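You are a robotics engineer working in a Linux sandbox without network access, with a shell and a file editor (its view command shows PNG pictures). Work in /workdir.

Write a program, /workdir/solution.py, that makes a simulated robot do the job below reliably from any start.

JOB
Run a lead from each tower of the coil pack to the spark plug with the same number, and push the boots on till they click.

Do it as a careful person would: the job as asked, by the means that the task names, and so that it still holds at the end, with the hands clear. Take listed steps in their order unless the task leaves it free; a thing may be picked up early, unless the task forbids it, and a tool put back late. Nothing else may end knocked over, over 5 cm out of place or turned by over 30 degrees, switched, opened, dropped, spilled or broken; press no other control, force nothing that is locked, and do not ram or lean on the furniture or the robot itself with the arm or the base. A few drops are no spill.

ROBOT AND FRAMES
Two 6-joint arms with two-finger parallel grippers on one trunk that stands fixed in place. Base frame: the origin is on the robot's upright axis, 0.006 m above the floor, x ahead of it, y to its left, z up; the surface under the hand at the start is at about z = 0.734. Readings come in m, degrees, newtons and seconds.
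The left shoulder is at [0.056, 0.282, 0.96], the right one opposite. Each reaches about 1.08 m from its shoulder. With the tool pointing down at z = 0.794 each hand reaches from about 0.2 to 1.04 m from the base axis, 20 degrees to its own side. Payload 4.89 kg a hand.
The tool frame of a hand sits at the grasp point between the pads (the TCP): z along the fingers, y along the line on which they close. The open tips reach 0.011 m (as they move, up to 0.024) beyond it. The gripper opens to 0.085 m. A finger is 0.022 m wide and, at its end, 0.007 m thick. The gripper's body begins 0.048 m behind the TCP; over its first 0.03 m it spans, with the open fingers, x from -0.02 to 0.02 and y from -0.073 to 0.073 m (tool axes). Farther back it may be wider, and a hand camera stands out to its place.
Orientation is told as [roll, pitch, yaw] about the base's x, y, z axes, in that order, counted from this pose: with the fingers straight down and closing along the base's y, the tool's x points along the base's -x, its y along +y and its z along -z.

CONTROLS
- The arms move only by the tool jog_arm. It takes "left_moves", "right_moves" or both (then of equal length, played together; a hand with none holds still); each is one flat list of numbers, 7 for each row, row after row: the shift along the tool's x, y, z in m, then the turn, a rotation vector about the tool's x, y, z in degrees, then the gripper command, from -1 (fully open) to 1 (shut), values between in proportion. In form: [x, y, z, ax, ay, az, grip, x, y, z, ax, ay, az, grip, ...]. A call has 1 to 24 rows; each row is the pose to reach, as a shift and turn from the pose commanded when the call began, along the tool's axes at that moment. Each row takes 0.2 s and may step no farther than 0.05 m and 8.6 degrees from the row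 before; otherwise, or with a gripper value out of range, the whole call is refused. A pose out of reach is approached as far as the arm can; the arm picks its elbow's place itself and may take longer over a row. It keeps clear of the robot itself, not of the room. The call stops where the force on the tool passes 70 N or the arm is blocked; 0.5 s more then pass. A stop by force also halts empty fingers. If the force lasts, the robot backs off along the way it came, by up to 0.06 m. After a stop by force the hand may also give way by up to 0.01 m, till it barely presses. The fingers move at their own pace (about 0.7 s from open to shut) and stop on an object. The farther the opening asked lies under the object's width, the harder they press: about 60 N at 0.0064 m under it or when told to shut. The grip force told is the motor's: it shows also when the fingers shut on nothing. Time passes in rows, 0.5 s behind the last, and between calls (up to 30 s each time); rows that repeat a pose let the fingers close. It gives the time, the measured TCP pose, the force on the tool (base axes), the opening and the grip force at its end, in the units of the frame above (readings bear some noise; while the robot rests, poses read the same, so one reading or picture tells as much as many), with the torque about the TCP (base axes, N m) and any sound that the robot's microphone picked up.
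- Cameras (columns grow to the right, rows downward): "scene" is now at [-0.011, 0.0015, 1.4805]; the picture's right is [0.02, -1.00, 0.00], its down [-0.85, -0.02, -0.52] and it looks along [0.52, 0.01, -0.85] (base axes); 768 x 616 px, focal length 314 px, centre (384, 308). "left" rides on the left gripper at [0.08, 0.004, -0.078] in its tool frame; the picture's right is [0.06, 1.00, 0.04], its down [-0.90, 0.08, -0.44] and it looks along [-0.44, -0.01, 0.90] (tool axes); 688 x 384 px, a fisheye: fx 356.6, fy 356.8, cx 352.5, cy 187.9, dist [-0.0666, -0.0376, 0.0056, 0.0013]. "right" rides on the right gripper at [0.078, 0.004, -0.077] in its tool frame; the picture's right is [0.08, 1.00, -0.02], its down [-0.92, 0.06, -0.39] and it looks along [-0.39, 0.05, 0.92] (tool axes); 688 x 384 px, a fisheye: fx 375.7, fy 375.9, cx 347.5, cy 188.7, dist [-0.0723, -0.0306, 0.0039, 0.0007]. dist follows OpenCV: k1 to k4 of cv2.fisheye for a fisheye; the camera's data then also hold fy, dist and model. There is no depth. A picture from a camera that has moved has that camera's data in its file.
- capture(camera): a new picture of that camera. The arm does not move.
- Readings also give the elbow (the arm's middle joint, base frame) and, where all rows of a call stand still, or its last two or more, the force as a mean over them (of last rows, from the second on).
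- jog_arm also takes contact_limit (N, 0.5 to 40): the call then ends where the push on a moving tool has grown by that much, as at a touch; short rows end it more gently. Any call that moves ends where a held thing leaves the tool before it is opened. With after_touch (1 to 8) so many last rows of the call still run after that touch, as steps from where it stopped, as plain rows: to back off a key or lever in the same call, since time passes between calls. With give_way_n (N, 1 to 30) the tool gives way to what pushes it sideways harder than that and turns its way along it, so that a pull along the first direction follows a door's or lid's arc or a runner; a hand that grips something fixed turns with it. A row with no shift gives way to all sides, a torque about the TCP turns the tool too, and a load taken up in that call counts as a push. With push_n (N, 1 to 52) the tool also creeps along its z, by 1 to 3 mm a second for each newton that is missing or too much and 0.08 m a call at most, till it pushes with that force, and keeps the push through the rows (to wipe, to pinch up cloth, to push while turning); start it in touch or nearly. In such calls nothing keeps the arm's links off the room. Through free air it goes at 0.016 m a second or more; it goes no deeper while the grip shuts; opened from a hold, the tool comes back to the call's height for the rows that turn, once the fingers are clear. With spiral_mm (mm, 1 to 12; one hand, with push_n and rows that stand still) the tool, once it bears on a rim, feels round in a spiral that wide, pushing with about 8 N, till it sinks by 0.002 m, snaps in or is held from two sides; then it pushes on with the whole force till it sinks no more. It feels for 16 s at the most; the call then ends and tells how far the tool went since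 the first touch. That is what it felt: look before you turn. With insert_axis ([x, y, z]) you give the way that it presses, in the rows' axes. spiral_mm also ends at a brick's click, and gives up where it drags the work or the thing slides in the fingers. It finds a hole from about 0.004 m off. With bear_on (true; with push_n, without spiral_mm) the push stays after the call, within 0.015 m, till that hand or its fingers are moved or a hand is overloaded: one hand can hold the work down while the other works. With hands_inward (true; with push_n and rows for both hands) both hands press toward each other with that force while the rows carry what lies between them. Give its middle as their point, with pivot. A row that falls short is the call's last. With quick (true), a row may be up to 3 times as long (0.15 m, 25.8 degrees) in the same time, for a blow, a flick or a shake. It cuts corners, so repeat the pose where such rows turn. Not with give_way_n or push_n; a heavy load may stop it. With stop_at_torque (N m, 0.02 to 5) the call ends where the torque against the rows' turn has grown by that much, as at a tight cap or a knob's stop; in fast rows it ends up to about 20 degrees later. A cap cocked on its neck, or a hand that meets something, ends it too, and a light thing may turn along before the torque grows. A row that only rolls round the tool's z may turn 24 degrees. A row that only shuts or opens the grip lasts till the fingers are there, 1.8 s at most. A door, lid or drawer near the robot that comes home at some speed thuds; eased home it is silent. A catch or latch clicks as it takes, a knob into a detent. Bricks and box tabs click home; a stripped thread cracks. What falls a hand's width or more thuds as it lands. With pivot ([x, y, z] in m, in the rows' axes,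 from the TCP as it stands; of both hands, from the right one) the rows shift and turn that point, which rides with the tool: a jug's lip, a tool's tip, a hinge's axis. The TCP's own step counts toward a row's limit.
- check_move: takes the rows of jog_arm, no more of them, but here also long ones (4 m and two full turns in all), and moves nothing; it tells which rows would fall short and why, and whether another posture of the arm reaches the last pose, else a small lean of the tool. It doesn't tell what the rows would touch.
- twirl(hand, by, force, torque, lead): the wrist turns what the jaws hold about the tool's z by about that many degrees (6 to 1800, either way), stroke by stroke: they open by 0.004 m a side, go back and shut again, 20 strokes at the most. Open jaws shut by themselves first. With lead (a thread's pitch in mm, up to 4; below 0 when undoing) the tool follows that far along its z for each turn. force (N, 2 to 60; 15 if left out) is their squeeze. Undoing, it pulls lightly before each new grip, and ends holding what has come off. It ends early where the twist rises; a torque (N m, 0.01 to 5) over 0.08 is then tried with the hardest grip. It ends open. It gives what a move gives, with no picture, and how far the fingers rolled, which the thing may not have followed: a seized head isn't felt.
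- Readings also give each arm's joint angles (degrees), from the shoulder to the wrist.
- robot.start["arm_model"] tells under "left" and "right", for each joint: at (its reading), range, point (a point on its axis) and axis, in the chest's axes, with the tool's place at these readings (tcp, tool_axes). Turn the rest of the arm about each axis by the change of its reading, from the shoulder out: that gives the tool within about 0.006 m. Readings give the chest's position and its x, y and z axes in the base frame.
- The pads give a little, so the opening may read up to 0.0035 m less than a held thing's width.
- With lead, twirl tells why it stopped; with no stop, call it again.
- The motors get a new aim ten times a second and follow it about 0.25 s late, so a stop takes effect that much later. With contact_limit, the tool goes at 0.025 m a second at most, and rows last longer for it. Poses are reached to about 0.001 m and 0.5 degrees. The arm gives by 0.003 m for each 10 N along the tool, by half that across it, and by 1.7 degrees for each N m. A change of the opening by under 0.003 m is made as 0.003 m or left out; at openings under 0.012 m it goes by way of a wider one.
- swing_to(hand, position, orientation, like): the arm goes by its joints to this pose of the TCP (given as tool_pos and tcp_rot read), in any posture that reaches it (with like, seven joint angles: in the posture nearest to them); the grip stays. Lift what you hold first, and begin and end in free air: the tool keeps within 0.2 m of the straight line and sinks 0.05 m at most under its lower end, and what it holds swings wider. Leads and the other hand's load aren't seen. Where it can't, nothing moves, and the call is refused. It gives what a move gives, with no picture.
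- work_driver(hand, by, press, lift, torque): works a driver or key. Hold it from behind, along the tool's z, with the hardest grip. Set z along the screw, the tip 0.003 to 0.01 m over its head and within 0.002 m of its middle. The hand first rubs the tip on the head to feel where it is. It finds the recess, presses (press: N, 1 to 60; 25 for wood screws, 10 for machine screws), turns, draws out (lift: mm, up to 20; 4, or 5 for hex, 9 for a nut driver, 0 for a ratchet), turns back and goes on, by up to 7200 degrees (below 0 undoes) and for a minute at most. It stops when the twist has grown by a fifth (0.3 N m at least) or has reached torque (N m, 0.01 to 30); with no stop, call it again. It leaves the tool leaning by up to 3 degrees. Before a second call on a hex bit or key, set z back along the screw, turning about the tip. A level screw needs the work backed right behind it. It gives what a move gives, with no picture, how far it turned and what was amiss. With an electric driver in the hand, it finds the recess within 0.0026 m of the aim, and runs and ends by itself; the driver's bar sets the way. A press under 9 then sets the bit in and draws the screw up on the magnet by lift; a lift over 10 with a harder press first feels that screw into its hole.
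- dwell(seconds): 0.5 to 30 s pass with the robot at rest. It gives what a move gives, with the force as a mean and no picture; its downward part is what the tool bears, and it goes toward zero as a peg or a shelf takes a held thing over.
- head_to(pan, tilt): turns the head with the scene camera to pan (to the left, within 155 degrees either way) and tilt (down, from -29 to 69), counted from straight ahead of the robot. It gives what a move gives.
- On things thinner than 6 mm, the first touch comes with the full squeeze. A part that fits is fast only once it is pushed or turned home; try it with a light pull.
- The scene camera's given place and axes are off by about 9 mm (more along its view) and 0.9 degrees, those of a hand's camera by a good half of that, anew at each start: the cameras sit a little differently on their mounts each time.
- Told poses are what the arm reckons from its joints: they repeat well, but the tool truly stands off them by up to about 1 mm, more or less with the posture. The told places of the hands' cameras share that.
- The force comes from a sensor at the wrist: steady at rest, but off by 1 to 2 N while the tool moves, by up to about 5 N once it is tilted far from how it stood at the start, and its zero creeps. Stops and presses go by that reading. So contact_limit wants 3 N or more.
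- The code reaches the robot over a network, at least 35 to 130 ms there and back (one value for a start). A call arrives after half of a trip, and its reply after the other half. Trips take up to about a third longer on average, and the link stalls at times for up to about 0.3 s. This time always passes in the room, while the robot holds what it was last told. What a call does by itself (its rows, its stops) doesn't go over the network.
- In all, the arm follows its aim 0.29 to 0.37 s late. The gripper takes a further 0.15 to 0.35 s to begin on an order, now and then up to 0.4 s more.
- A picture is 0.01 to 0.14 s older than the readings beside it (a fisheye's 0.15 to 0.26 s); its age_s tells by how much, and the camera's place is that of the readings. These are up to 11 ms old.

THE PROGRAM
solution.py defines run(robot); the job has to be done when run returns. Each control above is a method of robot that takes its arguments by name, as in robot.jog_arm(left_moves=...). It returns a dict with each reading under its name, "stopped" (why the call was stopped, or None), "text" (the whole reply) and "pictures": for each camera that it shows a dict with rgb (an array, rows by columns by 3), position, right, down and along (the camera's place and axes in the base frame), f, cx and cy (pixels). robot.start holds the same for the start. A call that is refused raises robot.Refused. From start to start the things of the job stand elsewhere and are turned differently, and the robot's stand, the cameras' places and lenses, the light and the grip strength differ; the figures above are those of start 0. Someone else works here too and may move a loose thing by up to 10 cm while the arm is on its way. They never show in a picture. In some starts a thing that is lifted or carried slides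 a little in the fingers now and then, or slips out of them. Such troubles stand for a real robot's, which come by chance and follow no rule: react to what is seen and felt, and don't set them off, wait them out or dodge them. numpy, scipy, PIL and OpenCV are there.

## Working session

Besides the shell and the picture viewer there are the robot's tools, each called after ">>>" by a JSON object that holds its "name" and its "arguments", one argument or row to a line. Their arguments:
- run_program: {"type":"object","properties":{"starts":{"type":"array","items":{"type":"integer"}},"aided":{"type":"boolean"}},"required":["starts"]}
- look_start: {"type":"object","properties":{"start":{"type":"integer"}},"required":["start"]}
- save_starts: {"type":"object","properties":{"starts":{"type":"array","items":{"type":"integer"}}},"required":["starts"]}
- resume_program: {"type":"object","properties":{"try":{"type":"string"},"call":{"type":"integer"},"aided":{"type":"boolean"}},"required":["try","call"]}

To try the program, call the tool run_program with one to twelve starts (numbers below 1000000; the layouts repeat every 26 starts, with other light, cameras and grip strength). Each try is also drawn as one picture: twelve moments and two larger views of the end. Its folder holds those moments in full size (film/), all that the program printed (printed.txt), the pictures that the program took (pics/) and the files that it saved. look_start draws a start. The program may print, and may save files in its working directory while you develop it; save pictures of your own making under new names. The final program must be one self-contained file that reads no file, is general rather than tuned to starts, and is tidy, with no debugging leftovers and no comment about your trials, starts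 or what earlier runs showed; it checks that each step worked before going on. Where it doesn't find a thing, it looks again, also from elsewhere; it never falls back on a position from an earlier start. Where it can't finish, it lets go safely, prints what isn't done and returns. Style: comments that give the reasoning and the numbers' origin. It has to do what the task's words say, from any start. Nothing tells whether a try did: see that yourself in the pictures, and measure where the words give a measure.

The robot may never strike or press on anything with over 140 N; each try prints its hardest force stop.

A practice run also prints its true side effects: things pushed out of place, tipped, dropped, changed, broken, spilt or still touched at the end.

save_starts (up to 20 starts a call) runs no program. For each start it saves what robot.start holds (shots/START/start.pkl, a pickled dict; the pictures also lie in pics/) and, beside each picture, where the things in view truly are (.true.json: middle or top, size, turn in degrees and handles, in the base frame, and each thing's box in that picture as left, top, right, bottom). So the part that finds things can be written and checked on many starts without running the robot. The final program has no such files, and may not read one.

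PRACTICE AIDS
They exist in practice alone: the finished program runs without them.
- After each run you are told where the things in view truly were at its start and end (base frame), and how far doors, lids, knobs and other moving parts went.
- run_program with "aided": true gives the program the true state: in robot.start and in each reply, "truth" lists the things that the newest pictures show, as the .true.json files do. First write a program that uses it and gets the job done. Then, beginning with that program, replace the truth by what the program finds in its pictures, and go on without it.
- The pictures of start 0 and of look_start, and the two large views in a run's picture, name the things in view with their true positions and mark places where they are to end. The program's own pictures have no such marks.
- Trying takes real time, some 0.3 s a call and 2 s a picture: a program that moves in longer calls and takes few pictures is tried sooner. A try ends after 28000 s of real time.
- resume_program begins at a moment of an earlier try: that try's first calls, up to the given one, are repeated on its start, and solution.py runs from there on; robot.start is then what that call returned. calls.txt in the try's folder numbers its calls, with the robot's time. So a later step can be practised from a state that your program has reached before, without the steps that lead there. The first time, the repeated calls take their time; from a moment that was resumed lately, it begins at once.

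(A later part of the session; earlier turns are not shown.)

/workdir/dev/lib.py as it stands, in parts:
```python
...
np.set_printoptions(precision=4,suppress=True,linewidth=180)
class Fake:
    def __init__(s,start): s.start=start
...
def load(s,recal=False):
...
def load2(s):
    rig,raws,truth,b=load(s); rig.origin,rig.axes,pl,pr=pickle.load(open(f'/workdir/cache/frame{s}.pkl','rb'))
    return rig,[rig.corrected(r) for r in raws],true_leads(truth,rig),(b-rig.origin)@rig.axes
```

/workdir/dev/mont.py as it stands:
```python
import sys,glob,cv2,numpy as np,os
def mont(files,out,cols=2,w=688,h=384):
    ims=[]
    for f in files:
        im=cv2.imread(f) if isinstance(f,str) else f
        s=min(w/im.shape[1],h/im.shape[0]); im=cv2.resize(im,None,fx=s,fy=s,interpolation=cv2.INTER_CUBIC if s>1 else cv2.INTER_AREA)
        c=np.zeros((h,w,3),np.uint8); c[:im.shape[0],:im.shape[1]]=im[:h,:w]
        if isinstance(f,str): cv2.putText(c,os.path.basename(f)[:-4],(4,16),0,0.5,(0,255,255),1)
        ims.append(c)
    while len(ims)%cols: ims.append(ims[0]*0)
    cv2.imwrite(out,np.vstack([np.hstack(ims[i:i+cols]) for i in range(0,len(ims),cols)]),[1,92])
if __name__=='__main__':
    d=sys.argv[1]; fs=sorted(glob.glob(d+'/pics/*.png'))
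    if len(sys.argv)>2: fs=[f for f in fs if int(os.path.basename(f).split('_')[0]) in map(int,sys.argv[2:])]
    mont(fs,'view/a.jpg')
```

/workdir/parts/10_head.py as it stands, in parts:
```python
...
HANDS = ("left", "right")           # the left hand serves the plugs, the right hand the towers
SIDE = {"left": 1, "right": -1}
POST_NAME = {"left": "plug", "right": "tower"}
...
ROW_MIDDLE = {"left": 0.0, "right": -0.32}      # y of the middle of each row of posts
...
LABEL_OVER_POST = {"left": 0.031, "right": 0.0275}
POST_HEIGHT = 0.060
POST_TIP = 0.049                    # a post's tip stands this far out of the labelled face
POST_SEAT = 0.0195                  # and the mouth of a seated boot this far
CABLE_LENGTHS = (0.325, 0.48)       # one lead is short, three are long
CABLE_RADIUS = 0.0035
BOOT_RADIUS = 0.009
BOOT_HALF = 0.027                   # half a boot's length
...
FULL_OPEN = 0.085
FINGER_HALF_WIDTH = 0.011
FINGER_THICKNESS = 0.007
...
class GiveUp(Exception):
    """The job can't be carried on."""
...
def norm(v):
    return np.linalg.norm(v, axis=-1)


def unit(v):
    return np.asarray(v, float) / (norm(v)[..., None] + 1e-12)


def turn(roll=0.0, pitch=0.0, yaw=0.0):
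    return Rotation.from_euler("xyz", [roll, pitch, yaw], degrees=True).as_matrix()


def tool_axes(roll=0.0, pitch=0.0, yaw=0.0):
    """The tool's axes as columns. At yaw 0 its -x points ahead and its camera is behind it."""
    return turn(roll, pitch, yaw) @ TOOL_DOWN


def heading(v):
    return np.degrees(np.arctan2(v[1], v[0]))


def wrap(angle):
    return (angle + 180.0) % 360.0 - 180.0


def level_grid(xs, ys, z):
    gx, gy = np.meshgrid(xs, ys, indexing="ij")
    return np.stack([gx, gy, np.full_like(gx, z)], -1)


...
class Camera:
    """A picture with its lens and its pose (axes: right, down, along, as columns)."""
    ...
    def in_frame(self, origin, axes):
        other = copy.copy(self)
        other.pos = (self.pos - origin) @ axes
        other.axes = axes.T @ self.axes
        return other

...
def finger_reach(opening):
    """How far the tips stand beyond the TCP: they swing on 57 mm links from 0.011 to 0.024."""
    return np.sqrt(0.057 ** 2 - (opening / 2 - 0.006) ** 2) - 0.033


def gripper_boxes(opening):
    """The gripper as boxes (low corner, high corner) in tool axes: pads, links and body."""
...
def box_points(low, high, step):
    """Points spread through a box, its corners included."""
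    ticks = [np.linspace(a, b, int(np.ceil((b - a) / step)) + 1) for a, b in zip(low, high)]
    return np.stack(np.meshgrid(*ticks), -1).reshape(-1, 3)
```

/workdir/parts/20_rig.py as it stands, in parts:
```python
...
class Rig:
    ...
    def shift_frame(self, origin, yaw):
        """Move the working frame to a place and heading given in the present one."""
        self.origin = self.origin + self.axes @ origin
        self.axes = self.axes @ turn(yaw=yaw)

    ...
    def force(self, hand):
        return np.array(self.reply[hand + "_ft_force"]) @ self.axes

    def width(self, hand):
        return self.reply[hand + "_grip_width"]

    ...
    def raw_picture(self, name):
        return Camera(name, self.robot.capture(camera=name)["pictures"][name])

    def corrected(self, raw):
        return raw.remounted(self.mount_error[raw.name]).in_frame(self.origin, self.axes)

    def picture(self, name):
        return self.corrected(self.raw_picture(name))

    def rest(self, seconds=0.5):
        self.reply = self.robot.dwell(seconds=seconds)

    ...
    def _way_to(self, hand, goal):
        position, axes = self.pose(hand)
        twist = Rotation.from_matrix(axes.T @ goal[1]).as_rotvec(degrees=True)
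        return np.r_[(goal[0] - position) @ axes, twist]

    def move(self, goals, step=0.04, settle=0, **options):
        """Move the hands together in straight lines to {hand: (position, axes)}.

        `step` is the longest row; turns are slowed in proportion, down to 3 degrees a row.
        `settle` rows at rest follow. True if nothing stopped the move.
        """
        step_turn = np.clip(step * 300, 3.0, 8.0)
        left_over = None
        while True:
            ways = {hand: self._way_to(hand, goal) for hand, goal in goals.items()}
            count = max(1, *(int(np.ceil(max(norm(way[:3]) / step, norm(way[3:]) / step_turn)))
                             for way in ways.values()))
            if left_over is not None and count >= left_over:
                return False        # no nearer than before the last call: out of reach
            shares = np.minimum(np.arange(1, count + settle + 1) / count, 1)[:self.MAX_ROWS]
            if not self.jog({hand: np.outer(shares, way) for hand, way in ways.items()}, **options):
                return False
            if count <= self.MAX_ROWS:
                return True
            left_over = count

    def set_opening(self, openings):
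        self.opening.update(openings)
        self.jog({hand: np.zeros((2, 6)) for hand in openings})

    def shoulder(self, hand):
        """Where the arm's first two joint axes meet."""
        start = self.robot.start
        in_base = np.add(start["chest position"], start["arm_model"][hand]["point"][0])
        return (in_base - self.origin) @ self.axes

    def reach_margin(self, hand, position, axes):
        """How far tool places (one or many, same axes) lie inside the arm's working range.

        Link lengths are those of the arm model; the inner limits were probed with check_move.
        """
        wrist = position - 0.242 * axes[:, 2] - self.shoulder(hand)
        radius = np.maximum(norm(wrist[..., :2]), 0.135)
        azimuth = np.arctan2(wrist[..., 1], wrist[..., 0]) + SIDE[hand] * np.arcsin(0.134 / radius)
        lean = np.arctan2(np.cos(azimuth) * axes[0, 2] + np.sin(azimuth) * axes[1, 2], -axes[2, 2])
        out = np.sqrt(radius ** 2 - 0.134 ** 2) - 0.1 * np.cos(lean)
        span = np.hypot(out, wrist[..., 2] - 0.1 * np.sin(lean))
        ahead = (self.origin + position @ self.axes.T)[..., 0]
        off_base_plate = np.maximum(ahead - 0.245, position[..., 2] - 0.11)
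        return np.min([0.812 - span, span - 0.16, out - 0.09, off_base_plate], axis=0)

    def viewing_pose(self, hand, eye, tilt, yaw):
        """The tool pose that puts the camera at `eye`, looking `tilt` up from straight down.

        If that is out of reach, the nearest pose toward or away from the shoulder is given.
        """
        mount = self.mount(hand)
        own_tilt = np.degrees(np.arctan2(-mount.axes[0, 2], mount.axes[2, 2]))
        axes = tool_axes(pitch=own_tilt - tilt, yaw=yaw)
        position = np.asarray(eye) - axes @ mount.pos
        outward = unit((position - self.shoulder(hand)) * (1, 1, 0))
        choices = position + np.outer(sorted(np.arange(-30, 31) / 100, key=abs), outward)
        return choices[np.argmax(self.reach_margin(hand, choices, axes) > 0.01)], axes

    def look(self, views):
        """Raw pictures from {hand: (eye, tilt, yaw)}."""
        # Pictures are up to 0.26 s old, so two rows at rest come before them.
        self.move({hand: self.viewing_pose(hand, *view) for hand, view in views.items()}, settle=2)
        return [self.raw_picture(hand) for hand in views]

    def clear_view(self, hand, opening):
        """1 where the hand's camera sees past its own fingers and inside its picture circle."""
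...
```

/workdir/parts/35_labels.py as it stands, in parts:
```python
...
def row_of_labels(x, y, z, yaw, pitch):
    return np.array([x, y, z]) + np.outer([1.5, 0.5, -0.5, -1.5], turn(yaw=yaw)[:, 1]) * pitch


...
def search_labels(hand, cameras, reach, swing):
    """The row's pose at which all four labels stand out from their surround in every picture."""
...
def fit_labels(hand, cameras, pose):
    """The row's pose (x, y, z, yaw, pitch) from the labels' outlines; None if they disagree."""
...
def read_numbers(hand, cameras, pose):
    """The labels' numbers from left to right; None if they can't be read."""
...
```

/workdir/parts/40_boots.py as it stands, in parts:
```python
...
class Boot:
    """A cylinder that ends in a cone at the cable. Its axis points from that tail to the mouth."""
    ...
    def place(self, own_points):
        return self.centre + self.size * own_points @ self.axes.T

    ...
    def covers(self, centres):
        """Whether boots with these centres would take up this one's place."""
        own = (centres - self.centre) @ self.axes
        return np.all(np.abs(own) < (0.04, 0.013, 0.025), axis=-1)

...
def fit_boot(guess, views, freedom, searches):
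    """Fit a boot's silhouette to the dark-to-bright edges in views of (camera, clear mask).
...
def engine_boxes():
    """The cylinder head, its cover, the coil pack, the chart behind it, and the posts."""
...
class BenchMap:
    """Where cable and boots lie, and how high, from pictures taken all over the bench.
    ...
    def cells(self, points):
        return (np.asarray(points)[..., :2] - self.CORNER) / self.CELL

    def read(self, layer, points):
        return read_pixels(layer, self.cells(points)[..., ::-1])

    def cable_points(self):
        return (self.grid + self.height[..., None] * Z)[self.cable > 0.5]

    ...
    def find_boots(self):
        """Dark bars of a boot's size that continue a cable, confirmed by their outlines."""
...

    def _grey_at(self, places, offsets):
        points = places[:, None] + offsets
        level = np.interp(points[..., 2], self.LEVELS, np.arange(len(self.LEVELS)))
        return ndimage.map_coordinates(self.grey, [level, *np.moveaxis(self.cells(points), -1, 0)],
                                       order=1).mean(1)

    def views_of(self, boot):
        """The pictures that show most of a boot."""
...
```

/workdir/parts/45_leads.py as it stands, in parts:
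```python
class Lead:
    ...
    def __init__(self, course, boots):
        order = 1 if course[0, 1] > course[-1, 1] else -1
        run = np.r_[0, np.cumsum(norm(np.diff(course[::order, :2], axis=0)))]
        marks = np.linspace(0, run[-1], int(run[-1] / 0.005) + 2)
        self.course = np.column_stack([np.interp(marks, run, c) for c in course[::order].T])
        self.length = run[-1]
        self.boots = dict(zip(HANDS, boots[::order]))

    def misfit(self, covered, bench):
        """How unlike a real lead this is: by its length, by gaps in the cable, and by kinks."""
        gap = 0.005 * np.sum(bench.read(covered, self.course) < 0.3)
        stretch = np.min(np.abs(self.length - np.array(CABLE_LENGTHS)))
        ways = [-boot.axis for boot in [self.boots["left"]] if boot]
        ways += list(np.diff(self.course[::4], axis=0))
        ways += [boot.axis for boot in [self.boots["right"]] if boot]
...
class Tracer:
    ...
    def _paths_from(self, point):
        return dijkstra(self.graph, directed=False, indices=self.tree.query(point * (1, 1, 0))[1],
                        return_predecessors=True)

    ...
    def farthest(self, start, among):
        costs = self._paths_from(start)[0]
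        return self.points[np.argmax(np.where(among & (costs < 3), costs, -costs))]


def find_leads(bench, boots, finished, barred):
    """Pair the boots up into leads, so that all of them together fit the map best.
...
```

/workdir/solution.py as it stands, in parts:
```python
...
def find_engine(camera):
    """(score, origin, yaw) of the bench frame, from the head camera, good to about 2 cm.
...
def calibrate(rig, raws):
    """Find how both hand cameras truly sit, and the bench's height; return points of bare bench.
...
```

```bash
cd /workdir && grep -E '^(left|right) ' runs/005_start0/printed.txt | sed -n '9,27p;40,56p' | cut -c1-150; python3 - <<'EOF'
import pickle
D=pickle.load(open('runs/011_start0/data.pkl','rb')); s=D['start']; print([k for k in s]); print(s['arm_model']['left'])
EOF
python3 dev/mont.py runs/011_start3 18 21 25 45
```

```text
left [11.3  0.1 -0.4] [-0.3, 0.1, -1.1] [-0.6, 0.1, -0.3] [-0.01, -0.09, 0.02] ['stops so far: 1, the hardest at 94 N']
left [13.3  0.2 -0.5] [-0.3, 0.1, -1.1] [-0.7, 0.5, 0.0] [-0.08, -0.11, 0.0] ['stops so far: 1, the hardest at 94 N']
left [14.3  0.4 -0.4] [-0.3, 0.1, -1.1] [-0.5, 0.2, 0.2] [-0.03, -0.06, 0.0] ['stops so far: 1, the hardest at 94 N']
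left [15.9  0.4 -0.4] [-0.3, 0.1, -1.1] [-0.3, 0.3, 0.4] [-0.05, 0.0, 0.01] ['stops so far: 1, the hardest at 94 N']
left [16.   0.3 -0.4] [-0.2, 0.2, -1.1] [-3.2, 0.3, 0.8] [-0.04, 0.03, 0.01] ['stops so far: 1, the hardest at 94 N']
left [16.   0.3 -0.4] [-0.2, 0.4, -1.2] [-8.8, 0.6, 2.2] [-0.05, 0.07, 0.01] ['stops so far: 1, the hardest at 94 N']
left [16.1  0.3 -0.3] [-0.2, 0.6, -1.2] [-11.6, 0.5, 2.8] [-0.05, 0.09, 0.01] ['stops so far: 1, the hardest at 94 N']
left [16.1  0.3 -0.3] [-0.2, 0.8, -1.2] [-16.8, 0.5, 3.9] [-0.04, 0.19, 0.01] ['stops so far: 1, the hardest at 94 N']
left [16.2  0.3 -0.3] [-0.2, 1.0, -1.2] [-19.7, 0.6, 4.4] [-0.05, 0.2, 0.01] ['stops so far: 1, the hardest at 94 N']
left [16.3  0.3 -0.2] [-0.1, 1.2, -1.4] [-25.8, 1.3, 5.6] [-0.05, 0.3, 0.02] ['stops so far: 1, the hardest at 94 N']
left [16.3  0.3 -0.2] [0.0, 1.3, -1.4] [-28.9, 1.6, 6.1] [-0.04, 0.33, 0.03] ['stops so far: 1, the hardest at 94 N']
left [16.4  0.3 -0.2] [0.1, 1.6, -1.3] [-34.7, 4.8, 7.6] [0.0, 0.41, 0.06] ['stops so far: 1, the hardest at 94 N']
left [16.4  0.3 -0.1] [0.1, 1.7, -1.3] [-37.3, 5.1, 8.1] [-0.04, 0.44, 0.06] ['stops so far: 1, the hardest at 94 N']
left [16.5  0.1  0. ] [0.1, 2.0, -1.4] [-42.3, 5.1, 9.6] [-0.05, 0.53, 0.07] ['stops so far: 1, the hardest at 94 N']
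left [16.5  0.1  0. ] [0.2, 2.1, -1.4] [-45.0, 5.0, 9.9] [0.0, 0.54, 0.06] ['stops so far: 1, the hardest at 94 N']
left [16.6  0.1  0.1] [0.2, 2.4, -1.4] [-50.7, 5.2, 11.1] [-0.03, 0.61, 0.06] ['stops so far: 1, the hardest at 94 N']
right [-0.4  1.  -0.2] [-0.1, 0.1, -0.9] [0.0, -0.4, -0.1] [0.05, 0.01, -0.01] ['stops so far: 1, the hardest at 94 N']
right [0.6 1.  0. ] [-0.1, 0.1, -0.9] [-0.1, -0.5, 0.1] [0.05, -0.02, 0.0] ['stops so far: 1, the hardest at 94 N']
right [2.5 1.1 0. ] [-0.1, 0.1, -0.9] [-0.1, -0.4, -0.4] [0.03, -0.01, 0.0] ['stops so far: 1, the hardest at 94 N']
right [16.4  0.6  0. ] [-0.1, 0.9, -0.9] [-17.9, -1.2, 3.8] [-0.05, 0.19, -0.04] ['stops so far: 1, the hardest at 94 N']
right [16.5  0.6  0. ] [-0.2, 1.1, -0.8] [-20.8, -1.6, 4.4] [-0.01, 0.22, -0.05] ['stops so far: 1, the hardest at 94 N']
right [16.6  0.6  0.1] [-0.2, 1.3, -0.8] [-26.6, -1.6, 5.6] [-0.05, 0.29, -0.05] ['stops so far: 1, the hardest at 94 N']
right [16.6  0.6  0.1] [-0.2, 1.5, -0.8] [-29.9, -2.0, 6.3] [-0.05, 0.33, -0.05] ['stops so far: 1, the hardest at 94 N']
right [16.6  0.6  0.1] [-0.2, 1.6, -0.8] [-33.0, -2.2, 6.9] [-0.04, 0.37, -0.06] ['stops so far: 1, the hardest at 94 N']
right [16.7  0.6  0.2] [-0.2, 1.9, -0.8] [-38.8, -2.6, 8.6] [-0.06, 0.47, -0.07] ['stops so far: 1, the hardest at 94 N']
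right [16.8  0.6  0. ] [-0.2, 2.0, -0.8] [-41.3, 0.4, 9.0] [-0.05, 0.5, -0.05] ['stops so far: 1, the hardest at 94 N']
right [16.8  0.7  0.1] [-0.2, 2.3, -1.1] [-46.3, 0.2, 10.4] [-0.01, 0.56, -0.03] ['stops so far: 1, the hardest at 94 N']
right [16.9  0.7  0.1] [-0.2, 2.5, -1.1] [-49.0, 0.1, 10.9] [-0.05, 0.58, -0.03] ['stops so far: 1, the hardest at 94 N']
left [-0.3 -0.1 -0.1] [-0.3, 0.0, -0.9] [-0.8, -0.4, 0.2] [-0.03, -0.13, 0.05] ['stops so far: 1, the hardest at 94 N']
left [-0.  -0.1  0.1] [-0.3, 0.1, -0.9] [-3.8, -0.4, 1.3] [0.0, -0.11, 0.06] ['stops so far: 1, the hardest at 94 N']
left [ 0.2 -0.1  0.3] [-0.3, 0.2, -0.9] [-6.4, -0.4, 2.1] [0.0, -0.08, 0.06] ['stops so far: 1, the hardest at 94 N']
left [0.5 0.1 0.6] [-0.3, 0.4, -0.9] [-12.2, -0.1, 3.8] [-0.04, -0.03, 0.05] ['stops so far: 1, the hardest at 94 N']
left [0.8 0.1 0.9] [-0.3, 0.4, -0.9] [-15.9, 0.2, 7.0] [-0.01, -0.05, 0.06] ['stops so far: 1, the hardest at 94 N']
left [ 5.6 -0.2  2. ] [-0.4, -0.1, -0.9] [-6.6, -0.5, 6.4] [-0.02, -0.13, 0.04] ['stops so far: 1, the hardest at 94 N']
left [ 7.  -0.4  2.6] [-0.3, -0.1, -0.9] [-8.6, 0.6, 6.5] [-0.07, -0.11, 0.06] ['stops so far: 1, the hardest at 94 N']
left [ 7.9 -0.4  2.7] [-0.3, -0.1, -0.8] [-11.5, 1.2, 9.2] [-0.05, -0.16, 0.08] ['stops so far: 1, the hardest at 94 N']
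['stopped', 'text', 'time_s', 'left_tool_pos', 'left_tcp_rot', 'left_ft_force', 'left_moment', 'left_grip_width', 'left_grasp_force', 'left_joint angles', 'left_elbow', 'right_tool_pos', 'right_tcp_rot', 'right_ft_force', 'right_moment', 'right_grip_width', 'right_grasp_force', 'right_joint angles', 'right_elbow', 'chest position', 'chest axes', 'head pan, tilt', 'truth', 'pictures', 'arm_model']
{'at': [1.48, 8.26, 0.0, 81.39, 89.67, 90.03, 1.46], 'range': [[-170.0, 170.0], [-95.0, 112.0], [0.0, 0.0], [2.0, 164.0], [-66.0, 273.0], [-170.0, 170.0], [-175.0, 175.0]], 'point': [[0.06, 0.42, 0.0], [0.0564, 0.282, 0.0], [0.0564, 0.282, 0.0], [0.1209, 0.4114, 0.4206], [0.5127, 0.4013, 0.423], [0.5094, 0.2743, 0.423], [0.6094, 0.2718, 0.323]], 'axis': [[0.0, 0.0, -1.0], [0.0258, 0.9997, 0.0], [0.0, 0.0, 0.0], [0.0258, 0.9997, 0.0], [-0.0258, -0.9997, 0.0], [0.9997, -0.0258, 0.0004], [-0.0004, -0.0005, 1.0]], 'slides': [False, False, False, False, False, False, False], 'tcp': [0.6095, 0.2719, 0.181], 'tool_axes': [[-1.0, 0.0004, -0.0004], [0.0004, 1.0, 0.0005], [0.0004, 0.0005, -1.0]]}
```

View /workdir/view/a.jpg

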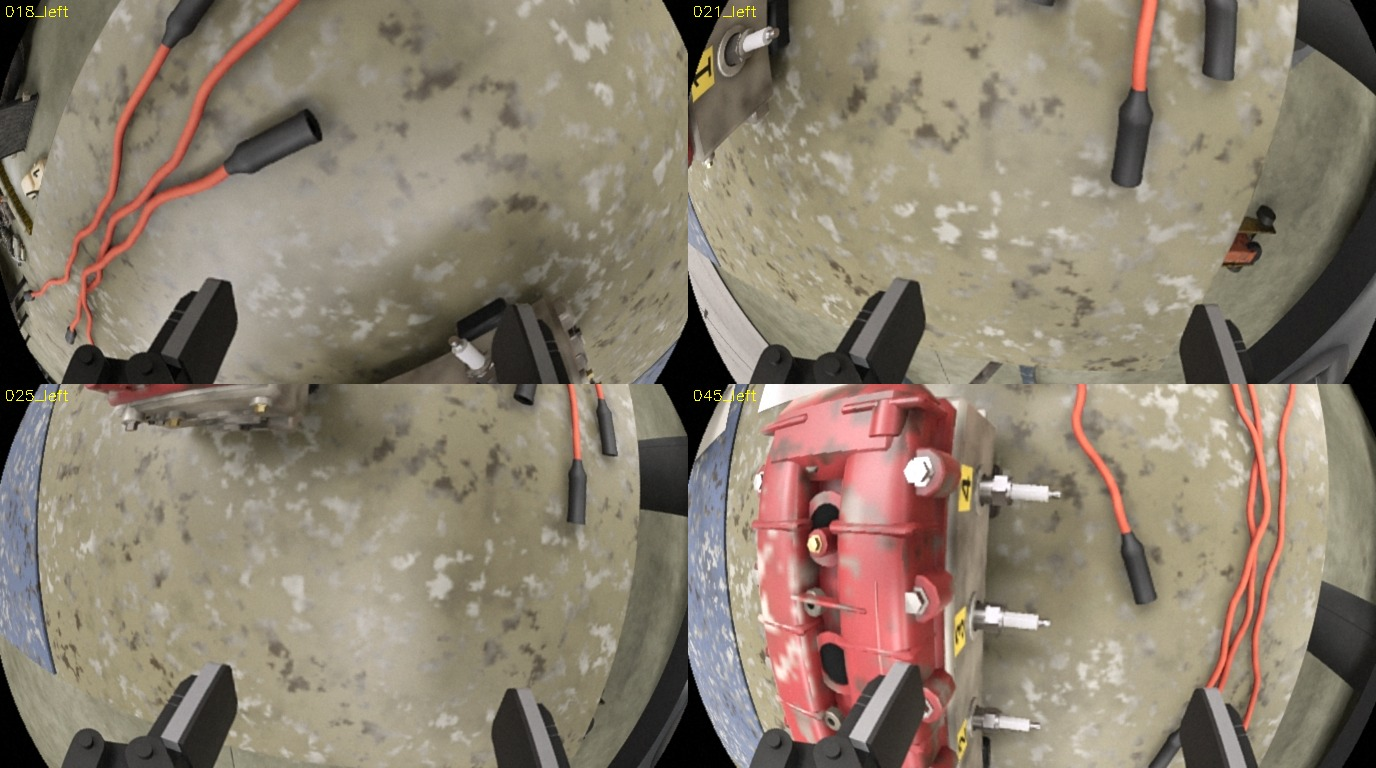

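```bash
cd /workdir && grep -E '^(left|right) ' runs/005_start0/printed.txt | sed -n '56,112p' | sed "s/'stops so far[^']*'//" | awk 'NR%2==1 || /snap/' | cut -c1-110; python3 - <<'EOF'
import pickle
D=pickle.load(open('runs/011_start0/data.pkl','rb'))
import glob
f=sorted(glob.glob('runs/005_start0/snap*.pkl'))[-4]; r=pickle.load(open(f,'rb'))['read']; print([k for k in r])
EOF
```

```text
left [ 7.9 -0.4  2.7] [-0.3, -0.1, -0.8] [-11.5, 1.2, 9.2] [-0.05, -0.16, 0.08] []
left [11.5 -0.3  2.8] [-0.3, -0.1, -0.8] [-8.7, 1.0, 8.6] [-0.03, -0.12, 0.08] []
left [12.7 -0.2  2.7] [-0.3, 0.1, -0.9] [-11.9, 1.1, 9.6] [-0.07, -0.04, 0.07] []
left [18.2 -0.3  2.7] [-0.4, -0.3, -0.8] [-5.6, -0.3, 8.5] [-0.07, -0.25, 0.05] []
left [19.7 -0.2  2.9] [-0.3, 0.1, -0.8] [-12.0, 0.4, 9.8] [-0.03, -0.07, 0.08] []
left [20.5 -0.3  3. ] [-0.3, 0.4, -0.9] [-18.2, 0.7, 11.5] [-0.07, 0.0, 0.08] []
left [21.3 -0.2  3. ] [-0.3, 0.7, -0.9] [-24.2, 0.6, 13.2] [-0.05, 0.07, 0.07] []
left [22.1 -0.2  2.7] [-0.3, 1.0, -0.9] [-29.3, 0.4, 14.4] [-0.03, 0.21, 0.06] []
left [28.6 -0.1  2.9] [-0.4, 0.5, -0.9] [-17.2, 0.0, 11.0] [-0.07, 0.1, 0.05] ['heard: snap', ]
left [28.7 -0.1  3. ] [-0.3, 0.7, -0.9] [-21.4, 0.9, 12.0] [-0.06, 0.21, 0.06] []
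left [28.9 -0.1  3.1] [-0.3, 1.1, -1.0] [-26.7, 0.7, 13.2] [-0.03, 0.35, 0.04] []
left [29.1 -0.1  3.2] [-0.3, 1.6, -1.1] [-35.0, 1.0, 14.9] [-0.04, 0.52, 0.01] []
left [29.1 -0.1  3.2] [-0.3, 2.0, -1.2] [-43.4, 1.4, 17.0] [-0.09, 0.6, 0.01] []
right [ 1.3  0.  -0.5] [-0.1, 0.0, -1.1] [0.0, 0.2, -0.5] [0.02, -0.03, -0.06] []
right [ 1.7  0.  -0.1] [-0.2, 0.3, -1.1] [-8.9, -0.8, 2.4] [0.02, 0.07, -0.08] []
right [ 6.5 -0.2  1.7] [-0.1, 0.0, -1.1] [-5.8, 1.0, 8.3] [0.08, -0.02, -0.04] []
right [8.  0.2 2.2] [-0.2, -0.1, -1.1] [-7.7, -0.6, 6.3] [0.02, 0.0, -0.1] []
right [12.4  0.1  1.9] [-0.1, -0.2, -1.1] [-3.8, -0.2, 5.6] [0.04, -0.06, -0.07] []
right [13.2  0.3  2.1] [-0.2, 0.1, -1.1] [-10.5, -0.1, 7.8] [-0.02, 0.0, -0.08] []
right [14.3 -0.   2.1] [0.0, 0.4, -1.0] [-15.9, 2.3, 9.5] [0.04, 0.1, -0.03] []
right [20.3  0.1  1.9] [0.0, 0.1, -1.0] [-8.5, 2.0, 6.4] [0.06, -0.04, -0.04] []
right [20.9  0.1  1.7] [0.0, 0.3, -1.0] [-13.8, 2.2, 8.4] [0.03, 0.05, -0.03] []
right [21.9  0.2  1.9] [-0.1, 0.8, -1.0] [-22.5, 1.6, 10.7] [0.05, 0.15, -0.05] []
right [22.6  0.2  2.1] [-0.1, 1.1, -1.0] [-28.2, 1.2, 12.0] [0.03, 0.28, -0.06] []
right [23.3  0.2  2. ] [-0.1, 1.5, -1.0] [-34.4, 1.0, 13.2] [0.01, 0.38, -0.07] []
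right [25.9  0.3  1.6] [-0.2, 2.1, -1.0] [-36.2, 0.9, 14.8] [-0.02, 0.73, -0.08] []
right [28.9  0.3  1.7] [-0.2, 2.2, -1.0] [-35.2, 1.0, 14.7] [-0.02, 0.74, -0.08] []
right [30.2  0.3  1.9] [-0.2, 2.3, -1.0] [-35.7, 1.0, 14.7] [-0.01, 0.83, -0.06] ['heard: snap', ]
right [30.6  0.3  1.9] [-0.1, 2.5, -1.0] [-38.7, 1.0, 15.2] [-0.02, 0.92, -0.08] []
['stopped', 'text', 'time_s', 'left_tool_pos', 'left_tcp_rot', 'left_ft_force', 'left_moment', 'left_grip_width', 'left_grasp_force', 'left_joint angles', 'left_elbow', 'right_tool_pos', 'right_tcp_rot', 'right_ft_force', 'right_moment', 'right_grip_width', 'right_grasp_force', 'right_joint angles', 'right_elbow', "left joints allow a turn about the tool's z of", 'chest position', 'chest axes', 'head pan, tilt', 'stops so far', 'truth']
```

```bash
cd /workdir && python3 - <<'EOF'
p='parts/20_rig.py'; s=open(p).read()
i=s.index('    def move(self, goals'); j=s.index('    def set_opening')
s=s[:i]+'''    def _part_way(self, hand, goal, share):
        position, axes = self.pose(hand)
        way = share * self._way_to(hand, goal)
        return position + axes @ way[:3], axes @ Rotation.from_rotvec(way[3:], True).as_matrix()

    def move(self, goals, step=0.04, settle=0, **options):
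        """Move the hands together in straight lines to {hand: (position, axes)}.

        `step` is the longest row; turns are slowed in proportion, down to 3 degrees a row.
        `settle` rows at rest follow. True if the hands got there and nothing stopped them.
        """
        step_turn = np.clip(step * 300, 3.0, 8.0)
        left_over = np.inf
        while True:
            ways = {hand: self._way_to(hand, goal) for hand, goal in goals.items()}
            if left_over <= self.MAX_ROWS:
                return all(norm(way[:3]) < 0.008 and norm(way[3:]) < 4 for way in ways.values())
            count = max(1, *(int(np.ceil(max(norm(way[:3]) / step, norm(way[3:]) / step_turn)))
                             for way in ways.values()))
            if count >= left_over:
                return False        # no nearer than before the last call: out of reach
            shares = np.minimum(np.arange(1, count + settle + 1) / count, 1)[:self.MAX_ROWS]
            if not self.jog({hand: np.outer(shares, way) for hand, way in ways.items()}, **options):
                return False
            left_over = count

    def travel(self, goals, **options):
        """Like move, but round the zone under each shoulder that the hand can't enter."""
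        for _ in range(3):
            margin, share = min((self.reach_margin(hand, *self._part_way(hand, goal, share)), share)
                                for hand, goal in goals.items() for share in (0.25, 0.5, 0.75))
            if margin > 0:
                break
            if not self.move({hand: self.within_reach(hand, *self._part_way(hand, goal, share), 0.02)
                              for hand, goal in goals.items()}, **options):
                return False
        return self.move(goals, **options)

    def nudge(self, hand, shift, rows=1, **options):
        """Shift the hand's aim. Against something fixed, that changes the force, not the place."""
        way = np.r_[shift @ self.pose(hand)[1], 0, 0, 0]
        return self.jog({hand: np.outer(np.arange(1, rows + 1) / rows, way)}, **options)

    def heard(self, sound):
        return any(line.startswith("heard") and sound in line
                   for line in self.reply["text"].splitlines())

'''+s[j:]
s=s.replace('''        return np.min([0.812 - span, span - 0.16, out - 0.09, off_base_plate], axis=0)
''','''        # The last joint turns 175 degrees either way; a degree to spare counts as 2 mm.
        roll = 0.002 * (172 - np.abs(heading(-axes[:, 0]) - np.degrees(azimuth)))
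        return np.min([0.812 - span, span - 0.16, out - 0.09, off_base_plate, roll], axis=0)

    def within_reach(self, hand, position, axes, margin=0.01):
        """The pose itself if it is in reach, else the nearest toward or away from the shoulder."""
        outward = unit((position - self.shoulder(hand)) * (1, 1, 0))
        choices = position + np.outer(sorted(np.arange(-30, 31) / 100, key=abs), outward)
        return choices[np.argmax(self.reach_margin(hand, choices, axes) > margin)], axes
''')
i=s.index('    def viewing_pose'); j=s.index('    def look(')
s=s[:i]+'''    def viewing_pose(self, hand, eye, tilt, yaw):
        """The tool pose that puts the camera at or near `eye`, looking `tilt` up from plumb."""
        mount = self.mount(hand)
        own_tilt = np.degrees(np.arctan2(-mount.axes[0, 2], mount.axes[2, 2]))
        axes = tool_axes(pitch=own_tilt - tilt, yaw=yaw)
        return self.within_reach(hand, np.asarray(eye) - axes @ mount.pos, axes)

'''+s[j:]
s=s.replace('''        self.move({hand: self.viewing_pose(hand, *view) for hand, view in views.items()}, settle=2)
''','''        goals = {hand: self.viewing_pose(hand, *view) for hand, view in views.items()}
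        if not self.travel(goals, settle=2):
            self.rest()
''')
open(p,'w').write(s)
p='parts/45_leads.py'; s=open(p).read()
s=s.replace('''        costs = self._paths_from(start)[0]
        return self.points[np.argmax(np.where(among & (costs < 3), costs, -costs))]''','''        """The far end of the cable that begins here; each gap on the way counts against a node."""
        gain = norm(self.points - start) - self._paths_from(start)[0] / 8
        return self.points[np.argmax(np.where(among, gain, gain - 1))]''')
open(p,'w').write(s)
p='parts/10_head.py'; s=open(p).read()
s=s.replace("CABLE_LENGTHS = (0.325, 0.48) ","CABLE_LENGTHS = (0.327, 0.485)")
open(p,'w').write(s)
EOF
cat > parts/50_plan.py <<'EOF'
# ---------------------------------------------------------------------------------------------
# Planning: where to take hold, what to move aside, which lead goes next
# ---------------------------------------------------------------------------------------------

class Grip:
    """A hand's pose for taking a boot or, with boot=None, the cable at `point`.

    The tool's -x points along `yaw`, and the tool leans sideways by `lean`.
    """

    def __init__(self, hand, point, yaw, lean=0.0, boot=None):
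        self.hand, self.point, self.yaw, self.lean, self.boot = hand, point, yaw, lean, boot
        self.opening = 0.028 if boot else 0.020
        self.axes = tool_axes(roll=lean, yaw=yaw)
        # The tips go 6.5 mm past the thing's middle, or as far as the bench lets them.
        corner = (self.opening / 2 + FINGER_THICKNESS) * abs(self.axes[2, 1])
        past = min(0.0065, point[2] - corner - 0.0005)
        self.position = point + self.axes[:, 2] * (past - finger_reach(self.opening))

    def pose(self, lift=0.0):
        return self.position - lift * self.axes[:, 2], self.axes


class Scene:
    """What one survey showed."""
    LOOP_HEIGHT = 0.025     # cable above this height hangs in the air

    def __init__(self, rig, edges, bench, fitted, loose, misses):
        self.rig, self.edges, self.fitted, self.loose = rig, edges, fitted, loose
        self.misses = np.reshape(misses, (-1, 3))
        cable = bench.cable_points()
        traced = np.vstack([lead.course for lead in fitted + loose] + [X])
        self.stray = cable[cKDTree(traced[:, :2]).query(cable[:, :2])[0] > 0.009]

    def obstacles(self, lead):
        """All cable but this lead's, as points on its middle line; a boot counts as three strands."""
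        points = [self.stray, X]
        for other in self.fitted + self.loose:
            if other is not lead:
                strands = level_grid(np.linspace(-0.02, 0.024, 10), (-0.0055, 0, 0.0055), 0.0055)
                points += [other.course] + [boot.place(strands.reshape(-1, 3))
                                            for boot in other.boots.values() if boot]
        return np.vstack(points)

    def misses_near(self, point):
        return np.sum(norm(self.misses - point) < 0.02)

    def reachable(self, hand, position, axes, opening):
        """Whether the arm gets there with gripper and camera 4 mm clear of the engine."""
        if self.rig.reach_margin(hand, np.array([position, position + 0.1 * Z]), axes).min() < 0.004:
            return False
        lens = self.rig.mount(hand).pos
        boxes = [*gripper_boxes(opening), (lens - (0.02, 0.02, 0.03), lens + (0.025, 0.02, 0.01))]
        points = position + np.vstack([box_points(*box, 0.012) for box in boxes]) @ axes.T
        points = points[points[:, 0] > -POST_TIP - 0.004, None]
        low, high = engine_boxes().swapaxes(0, 1)
        return not np.all((points > low - 0.004) & (points < high + 0.004), axis=-1).any()

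    def crowded(self, grip, obstacles):
        """Whether a finger would land on other cable, or a hanging cable be lifted along."""
        along, across, _ = np.abs((obstacles - grip.point) @ turn(yaw=grip.yaw)).T
        under = (along < FINGER_HALF_WIDTH + CABLE_RADIUS + 0.002) \
            & (across < grip.opening / 2 + FINGER_THICKNESS + CABLE_RADIUS + 0.001) \
            & (obstacles[:, 2] > grip.point[2] - 0.012)
        over = (along < (0.04 if grip.boot else 0.02)) & (across < 0.032) \
            & (obstacles[:, 2] > max(self.LOOP_HEIGHT, grip.point[2]))
        return np.sum(under | over) > 1

    def boot_grip(self, lead, hand):
        """(grip, None) if the hand can take its boot of the lead, else (None, the hindrance)."""
        boot = lead.boots[hand]
        if boot is None or abs(boot.axis[2]) > 0.25 or abs(heading(boot.axis) - 90 * SIDE[hand]) > 100:
            return None, "place"
        grip = Grip(hand, boot.centre, heading(boot.axis), boot=boot)
        if self.misses_near(boot.centre) >= 2 or not self.reachable(hand, *grip.pose(), grip.opening):
            return None, "place"
        return (None, "crowd") if self.crowded(grip, self.obstacles(lead)) else (grip, None)

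    def handle_for(self, lead, end):
        """(cost, grip): the best hold by which to move one end of a lead, as near it as can be."""
        course = lead.course[::SIDE[end]]
        spots = [(0.04 + 0.005 * k, course[k], heading(course[k - 3] - course[k + 3]), None)
                 for k in range(4, len(course) - 4, 2)]
        spots += [(0.0 if hand == end else lead.length, boot.centre, heading(boot.axis), boot)
                  for hand, boot in lead.boots.items() if boot and hand not in lead.posts]
        obstacles, options = self.obstacles(lead), []
        for distance, point, yaw, boot in spots:
            cost = distance + 0.15 * self.misses_near(point) \
                + 0.3 * self.crowded(Grip(end, point, yaw, boot=boot), obstacles)
            # At a greater lean the lower finger meets the bench before the pads have a hold.
            leans = (0, 8, -8, 16, -16) if boot else (0, 5, -5)
            for hand, way, lean in itertools.product(HANDS, (yaw, wrap(yaw + 180)), leans):
                extra = 0.002 * abs(lean) + 0.01 * (way * SIDE[hand] < 0) - 0.05 * SIDE[hand] * (point[1] + 0.15)
                options.append((cost + extra, Grip(hand, point, way, lean, boot)))
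        for cost, grip in sorted(options, key=lambda option: option[0]):
            if all(self.reachable(grip.hand, *grip.pose(lift), grip.opening) for lift in (0, 0.03)):
                return cost, grip
        return np.inf, None

    def goal_for(self, lead, grip):
        """The pose in which to set down a lead held by this grip, so that both boots lie free."""
        shifts = level_grid(np.arange(-0.18, 0.181, 0.01), np.arange(-0.16, 0.161, 0.01), 0.0)
        shifts = shifts.reshape(-1, 3)[norm(shifts).ravel() > 0.015]
        obstacles = self.obstacles(lead)
        lying, hanging = (cKDTree(np.vstack([points, X])[:, :2]) for points in (
            obstacles, obstacles[obstacles[:, 2] > self.LOOP_HEIGHT]))
        arms = (np.vstack([*lead.ends(), lead.course[::6]]) - grip.point) * (1, 1, 0)
        front, right = self.edges
        options = []
        for swing in range(-30, 31, 10):
            rigid = grip.point + shifts[:, None] + arms @ turn(yaw=swing).T
            # The stiff lead follows the hand, but friction bends it back like a cantilever:
            # by about 13 mm at 0.17 m from the fingers.
            sideways = unit(np.cross(Z, arms @ turn(yaw=swing).T))
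            moved = ((rigid - grip.point - arms) * sideways).sum(-1)
            lag = 2.7 * norm(arms) ** 3
            places = rigid - np.clip(moved, -lag, lag)[..., None] * sideways
            x, y, _ = places.T
            cost = 0.05 * norm(shifts) + 0.0002 * abs(swing) + np.max(
                np.maximum(front + 0.025 - x, 0) + np.maximum(right + 0.04 - y, 0)
                + np.maximum(y - 0.33, 0) + np.maximum(x + 0.06, 0), axis=0)
            cost += np.maximum(0.04 - hanging.query((grip.point + shifts)[:, :2])[0], 0)
            for k, (hand, boot) in enumerate(lead.boots.items()):
                if hand in lead.posts:
                    span = norm(shifts - arms[k])
                    cost += 10 * np.maximum(span - norm(arms[k]), 0)
                    continue
                axes = tool_axes(yaw=(heading(boot.axis) if boot else 90 * SIDE[hand]) + swing)
                reach = self.rig.reach_margin(hand, places[:, k] * (1, 1, 0) + 0.026 * Z, axes)
                by_posts = np.min([x[k] + 0.122, 0.22 - y[k], y[k] + 0.45], axis=0)
                cost += np.maximum([by_posts, 1.5 * (0.03 - reach),
                                    0.035 - lying.query(places[:, k, :2])[0],
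                                    0.055 - hanging.query(places[:, k, :2])[0]], 0).sum(0)
            options += [(value, swing, *shift) for value, shift in zip(cost, shifts)]
        for _, swing, *shift in sorted(options)[:2000]:
            point = (grip.point + shift) * (1, 1, 0) + (BOOT_RADIUS + 0.004) * Z
            axes = tool_axes(roll=grip.lean, yaw=grip.yaw + swing)
            position = point + axes @ grip.axes.T @ (grip.position - grip.point)
            if abs(grip.yaw + swing) < 175 and self.reachable(grip.hand, position, axes, grip.opening):
                track = np.linspace(grip.point, point, 20)[:, :2]
                return position, axes, hanging.query(track)[0].min() < 0.025
        return None

    def burden(self, lead):
        """How many other loose leads lie across this one; the upper cable rises toward a crossing."""
        count = 0
        for other in self.loose:
            if other is not lead:
                gap, nearest = cKDTree(other.course[:, :2]).query(lead.course[:, :2])
                beside = (gap > 0.009) & (gap < 0.03) & (nearest > 0) & (nearest < len(other.course) - 1)
                offset = (other.course[nearest] - lead.course)[beside]
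                if gap.min() < 0.009 and (offset[:, 0] > 0).any() and (offset[:, 0] < 0).any():
                    count += offset[:, 2].mean() > 0
        return count

    def harm(self, lead, plug, tower):
        """How much fitting this lead now would hinder the rest: the less, the sooner it goes."""
        angles = np.linspace(0, np.pi, 60)[:, None]
        # A fitted lead bows out about 0.12 m beyond its boots.
        loop = (plug + tower) / 2 + (plug - tower) / 2 * np.cos(angles) \
            - (POST_SEAT + 2 * BOOT_HALF + 0.12 * np.sin(angles)) * X
        covered = sum(np.clip(2 - norm((loop - end)[:, :2]).min() / 0.027, 0, 1)
                      for other in self.loose if other is not lead for end in other.ends())
        short = lead.length < np.mean(CABLE_LENGTHS)
        return 1.5 * self.burden(lead) + covered - 0.5 * short - 6 * lead.course[:, 0].mean()


EOF
cat > parts/60_work.py <<'EOF'
# ---------------------------------------------------------------------------------------------
# The work
# ---------------------------------------------------------------------------------------------

# Views are {hand: (eye, tilt, yaw)}. The labels are seen from steep to flat, for their depth.
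LABEL_VIEWS = [{"left": ((x, aside, z), tilt, 0),
                "right": ((x, ROW_MIDDLE["right"] - aside / 2, z), tilt, 0)}
               for x, aside, z, tilt in ((-0.12, 0.0, 0.31, 33), (-0.17, 0.05, 0.26, 50),
                                         (-0.21, -0.04, 0.21, 63))]
# Low and turned views set a camera's own shift and turn apart from the bench's height.
CALIBRATION_VIEWS = [{hand: ((x, -0.16 + SIDE[hand] * out, z), tilt, SIDE[hand] * yaw)
                      for hand in HANDS}
                     for x, out, z, tilt, yaw in ((-0.25, 0.22, 0.17, 10, 0),
                                                  (-0.20, 0.33, 0.19, 25, -45),
                                                  (-0.16, 0.30, 0.28, 10, 90),
                                                  (-0.20, 0.25, 0.19, 35, 90))]
# Each spot of the bench shows in six pictures or more, from as many angles across the cables.
SURVEY_VIEWS = [{hand: ((x, -0.17 + SIDE[hand] * out, 0.33), tilt, 0) for hand in HANDS}
                for x, out, tilt in ((-0.07, 0.24, -8), (-0.13, 0.33, 2), (-0.19, 0.22, 10),
                                     (-0.25, 0.35, 18), (-0.31, 0.30, 25), (-0.37, 0.22, 32))]
TRAVEL_HEIGHT = 0.20    # of the TCP: the finger tips then clear the cylinder head
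CARRY_HEIGHT = 0.10     # of a carried boot: over the leads that are already fitted


class Fitter:
    def __init__(self, robot):
        self.rig = Rig(robot)
        self.posts = {}         # (hand, number): where that post leaves its face
        self.edges = None       # x of the bench's front edge, y of its right end
        self.tried = set()      # the posts that a boot has been brought to
        self.fast = set()       # the posts whose boot has clicked on and stood a pull
        self.misses = []        # places where taking hold has failed
        self.strangers = []     # places of pairs of boots that a pull showed not to be joined
        self.held = {}          # hand: the boot in it, in tool axes

    # ----- looking -----

    def set_up(self):
        """Find the engine, calibrate, and read the labels. Returns the pictures of a survey."""
        rig = self.rig
        for pan, tilt in ((None, None), (12, 48), (-12, 52), (25, 60), (0, 42)):
            rig.origin, rig.axes = np.zeros(3), np.eye(3)
            # Straight ahead of the shoulders and high up, the hands hide none of the bench.
            rig.travel({hand: (np.array([0.45, 0.42 * SIDE[hand], 1.15]), tool_axes())
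                        for hand in HANDS})
            if pan is not None:
                rig.robot.head_to(pan=pan, tilt=tilt)
                rig.rest()
            score, origin, yaw = find_engine(rig.picture("scene"))
            if score < 0.25:
                continue
            rig.shift_frame(origin, yaw)
            labels, turned, survey = ([raw for view in views for raw in rig.look(view)]
                                      for views in (LABEL_VIEWS, CALIBRATION_VIEWS, SURVEY_VIEWS))
            bare = calibrate(rig, labels + turned + survey)
            if bare is not None and self.find_posts(labels):
                # The patches that were matched lie at least 12 mm inside the bench's edges.
                self.edges = np.percentile((bare - rig.origin) @ rig.axes, 1, axis=0)[:2] - 0.012
                return survey
        raise GiveUp("the plugs and towers were not found")

    def find_posts(self, raws):
        """Each hand measures the row that it will serve, so that its own errors cancel."""
        for hand, reach, swing in (("left", 0.07, 9), ("right", 0.03, 0)):
            cameras = [self.rig.corrected(raw) for raw in raws if raw.name == hand]
            pose = fit_labels(hand, cameras, search_labels(hand, cameras, reach, swing))
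            numbers = None if pose is None else read_numbers(hand, cameras[1:], pose)
            if numbers is None:
                return False
            if hand == "left":
                self.rig.shift_frame(pose[:3] * (1, 1, 0), pose[3])
                pose = pose * (0, 0, 1, 0, 1)
            for number, label in zip(numbers, row_of_labels(*pose)):
                self.posts[hand, number] = label - LABEL_OVER_POST[hand] * Z
            print(f"{POST_NAME[hand]}s from left to right: {numbers}")
        return True

    def survey(self, raws=None):
        rig = self.rig
        raws = raws or [raw for view in SURVEY_VIEWS for raw in rig.look(view)]
        bench = BenchMap([rig.corrected(raw) for raw in raws],
                         {hand: rig.clear_view(hand, FULL_OPEN) for hand in HANDS})
        self.on_posts = {post: boot for post in self.tried
                         if (boot := bench.boot_on(self.posts[post]))}
        for post in list(self.fast):
            if post not in self.on_posts:
                log("fast boot not seen", post)
                self.on_posts[post] = Boot(self.posts[post] - (POST_SEAT + BOOT_HALF) * X, X)
        whole = [number for number in DIGITS
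                 if all((hand, number) in self.on_posts for hand in HANDS)]
        boots = [boot for boot in bench.find_boots()
                 if not any(other.covers(boot.centre) for other in self.on_posts.values())]
        boots += [boot for (_, number), boot in self.on_posts.items() if number not in whole]
        fitted, loose = find_leads(bench, boots, [[self.on_posts[hand, number] for hand in HANDS]
                                                  for number in whole], self.are_strangers)
        for lead in loose:
            lead.posts = {hand: post for hand in HANDS for post, boot in self.on_posts.items()
                          if lead.boots[hand] is boot}
        return Scene(rig, self.edges, bench, fitted, loose, self.misses)

    def are_strangers(self, a, b):
        return any(norm(pair - order).max() < 0.03 for pair in self.strangers
                   for order in ([a.centre, b.centre], [b.centre, a.centre]))

    def look_in_hand(self, hand, freedom, searches):
        """Measure anew how the boot lies in the fingers; False if it isn't to be seen there."""
        camera = self.rig.mount(hand)
        camera.rgb = self.rig.raw_picture(hand).rgb
        clear = self.rig.clear_view(hand, self.rig.width(hand))
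        boot, found = fit_boot(self.held[hand], [(camera, clear)], freedom, searches)
        log("in hand", hand, boot.centre, boot.axis, round(boot.size, 3), round(found, 2))
        if found > 0.6:
            self.held[hand] = boot
        return found > 0.6

    # ----- taking hold and letting go -----

    def holds(self, hand, radius=BOOT_RADIUS):
        return abs(self.rig.width(hand) - 2 * radius) < 0.004

    def take(self, grips):
        """Come down on the grips {hand: Grip} and shut the fingers; True if all have a hold."""
        rig = self.rig
        goals = {}
        for hand, grip in grips.items():
            rig.opening[hand] = grip.opening
            goals[hand] = rig.within_reach(hand, *grip.pose(TRAVEL_HEIGHT - grip.position[2]), 0.003)
        for hand in set(HANDS) - set(grips):
            aside = SIDE[hand] * max(SIDE[hand] * grip.point[1] + 0.45, 0.3 - 0.17 * SIDE[hand])
            goals[hand] = rig.within_reach(hand, np.array([-0.16, aside, 0.26]), tool_axes())
        if not (rig.travel(goals)
                and rig.move({hand: grip.pose(0.065) for hand, grip in grips.items()}, 0.03, 2)):
            return False
        for hand, grip in grips.items():
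            if grip.boot:
                # Someone may have moved the lead since the survey.
                view = (rig.picture(hand), rig.clear_view(hand, grip.opening))
                boot, found = fit_boot(grip.boot, [view], (0.003, 0.003, 0.0002, 0.1, 0.01, 0.003),
                                       (0.005, 0.002))
                log("hover", hand, boot.centre - grip.boot.centre, round(found, 2))
                if found < 0.55:
                    return False
                yaw = grip.yaw + wrap(heading(boot.axis) - heading(grip.boot.axis))
                grips[hand] = Grip(hand, boot.centre, yaw, grip.lean, boot)
        if rig.move({hand: grip.pose(0.006) for hand, grip in grips.items()}, 0.005, contact_limit=7):
            rig.move({hand: grip.pose() for hand, grip in grips.items()}, 0.002, contact_limit=5)
        if any(norm(rig.pose(hand)[0] - grip.position) > 0.003 for hand, grip in grips.items()):
            return False
        rig.set_opening(dict.fromkeys(grips, 0.0))
        log("widths", [rig.width(h) for h in grips], [rig.force(h) for h in grips])
        return all(self.holds(hand) if grip.boot else rig.width(hand) > 0.003
                   for hand, grip in grips.items())

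    def let_go(self):
        """Open just enough not to shove anything, rise, and open fully to clear the cameras' view."""
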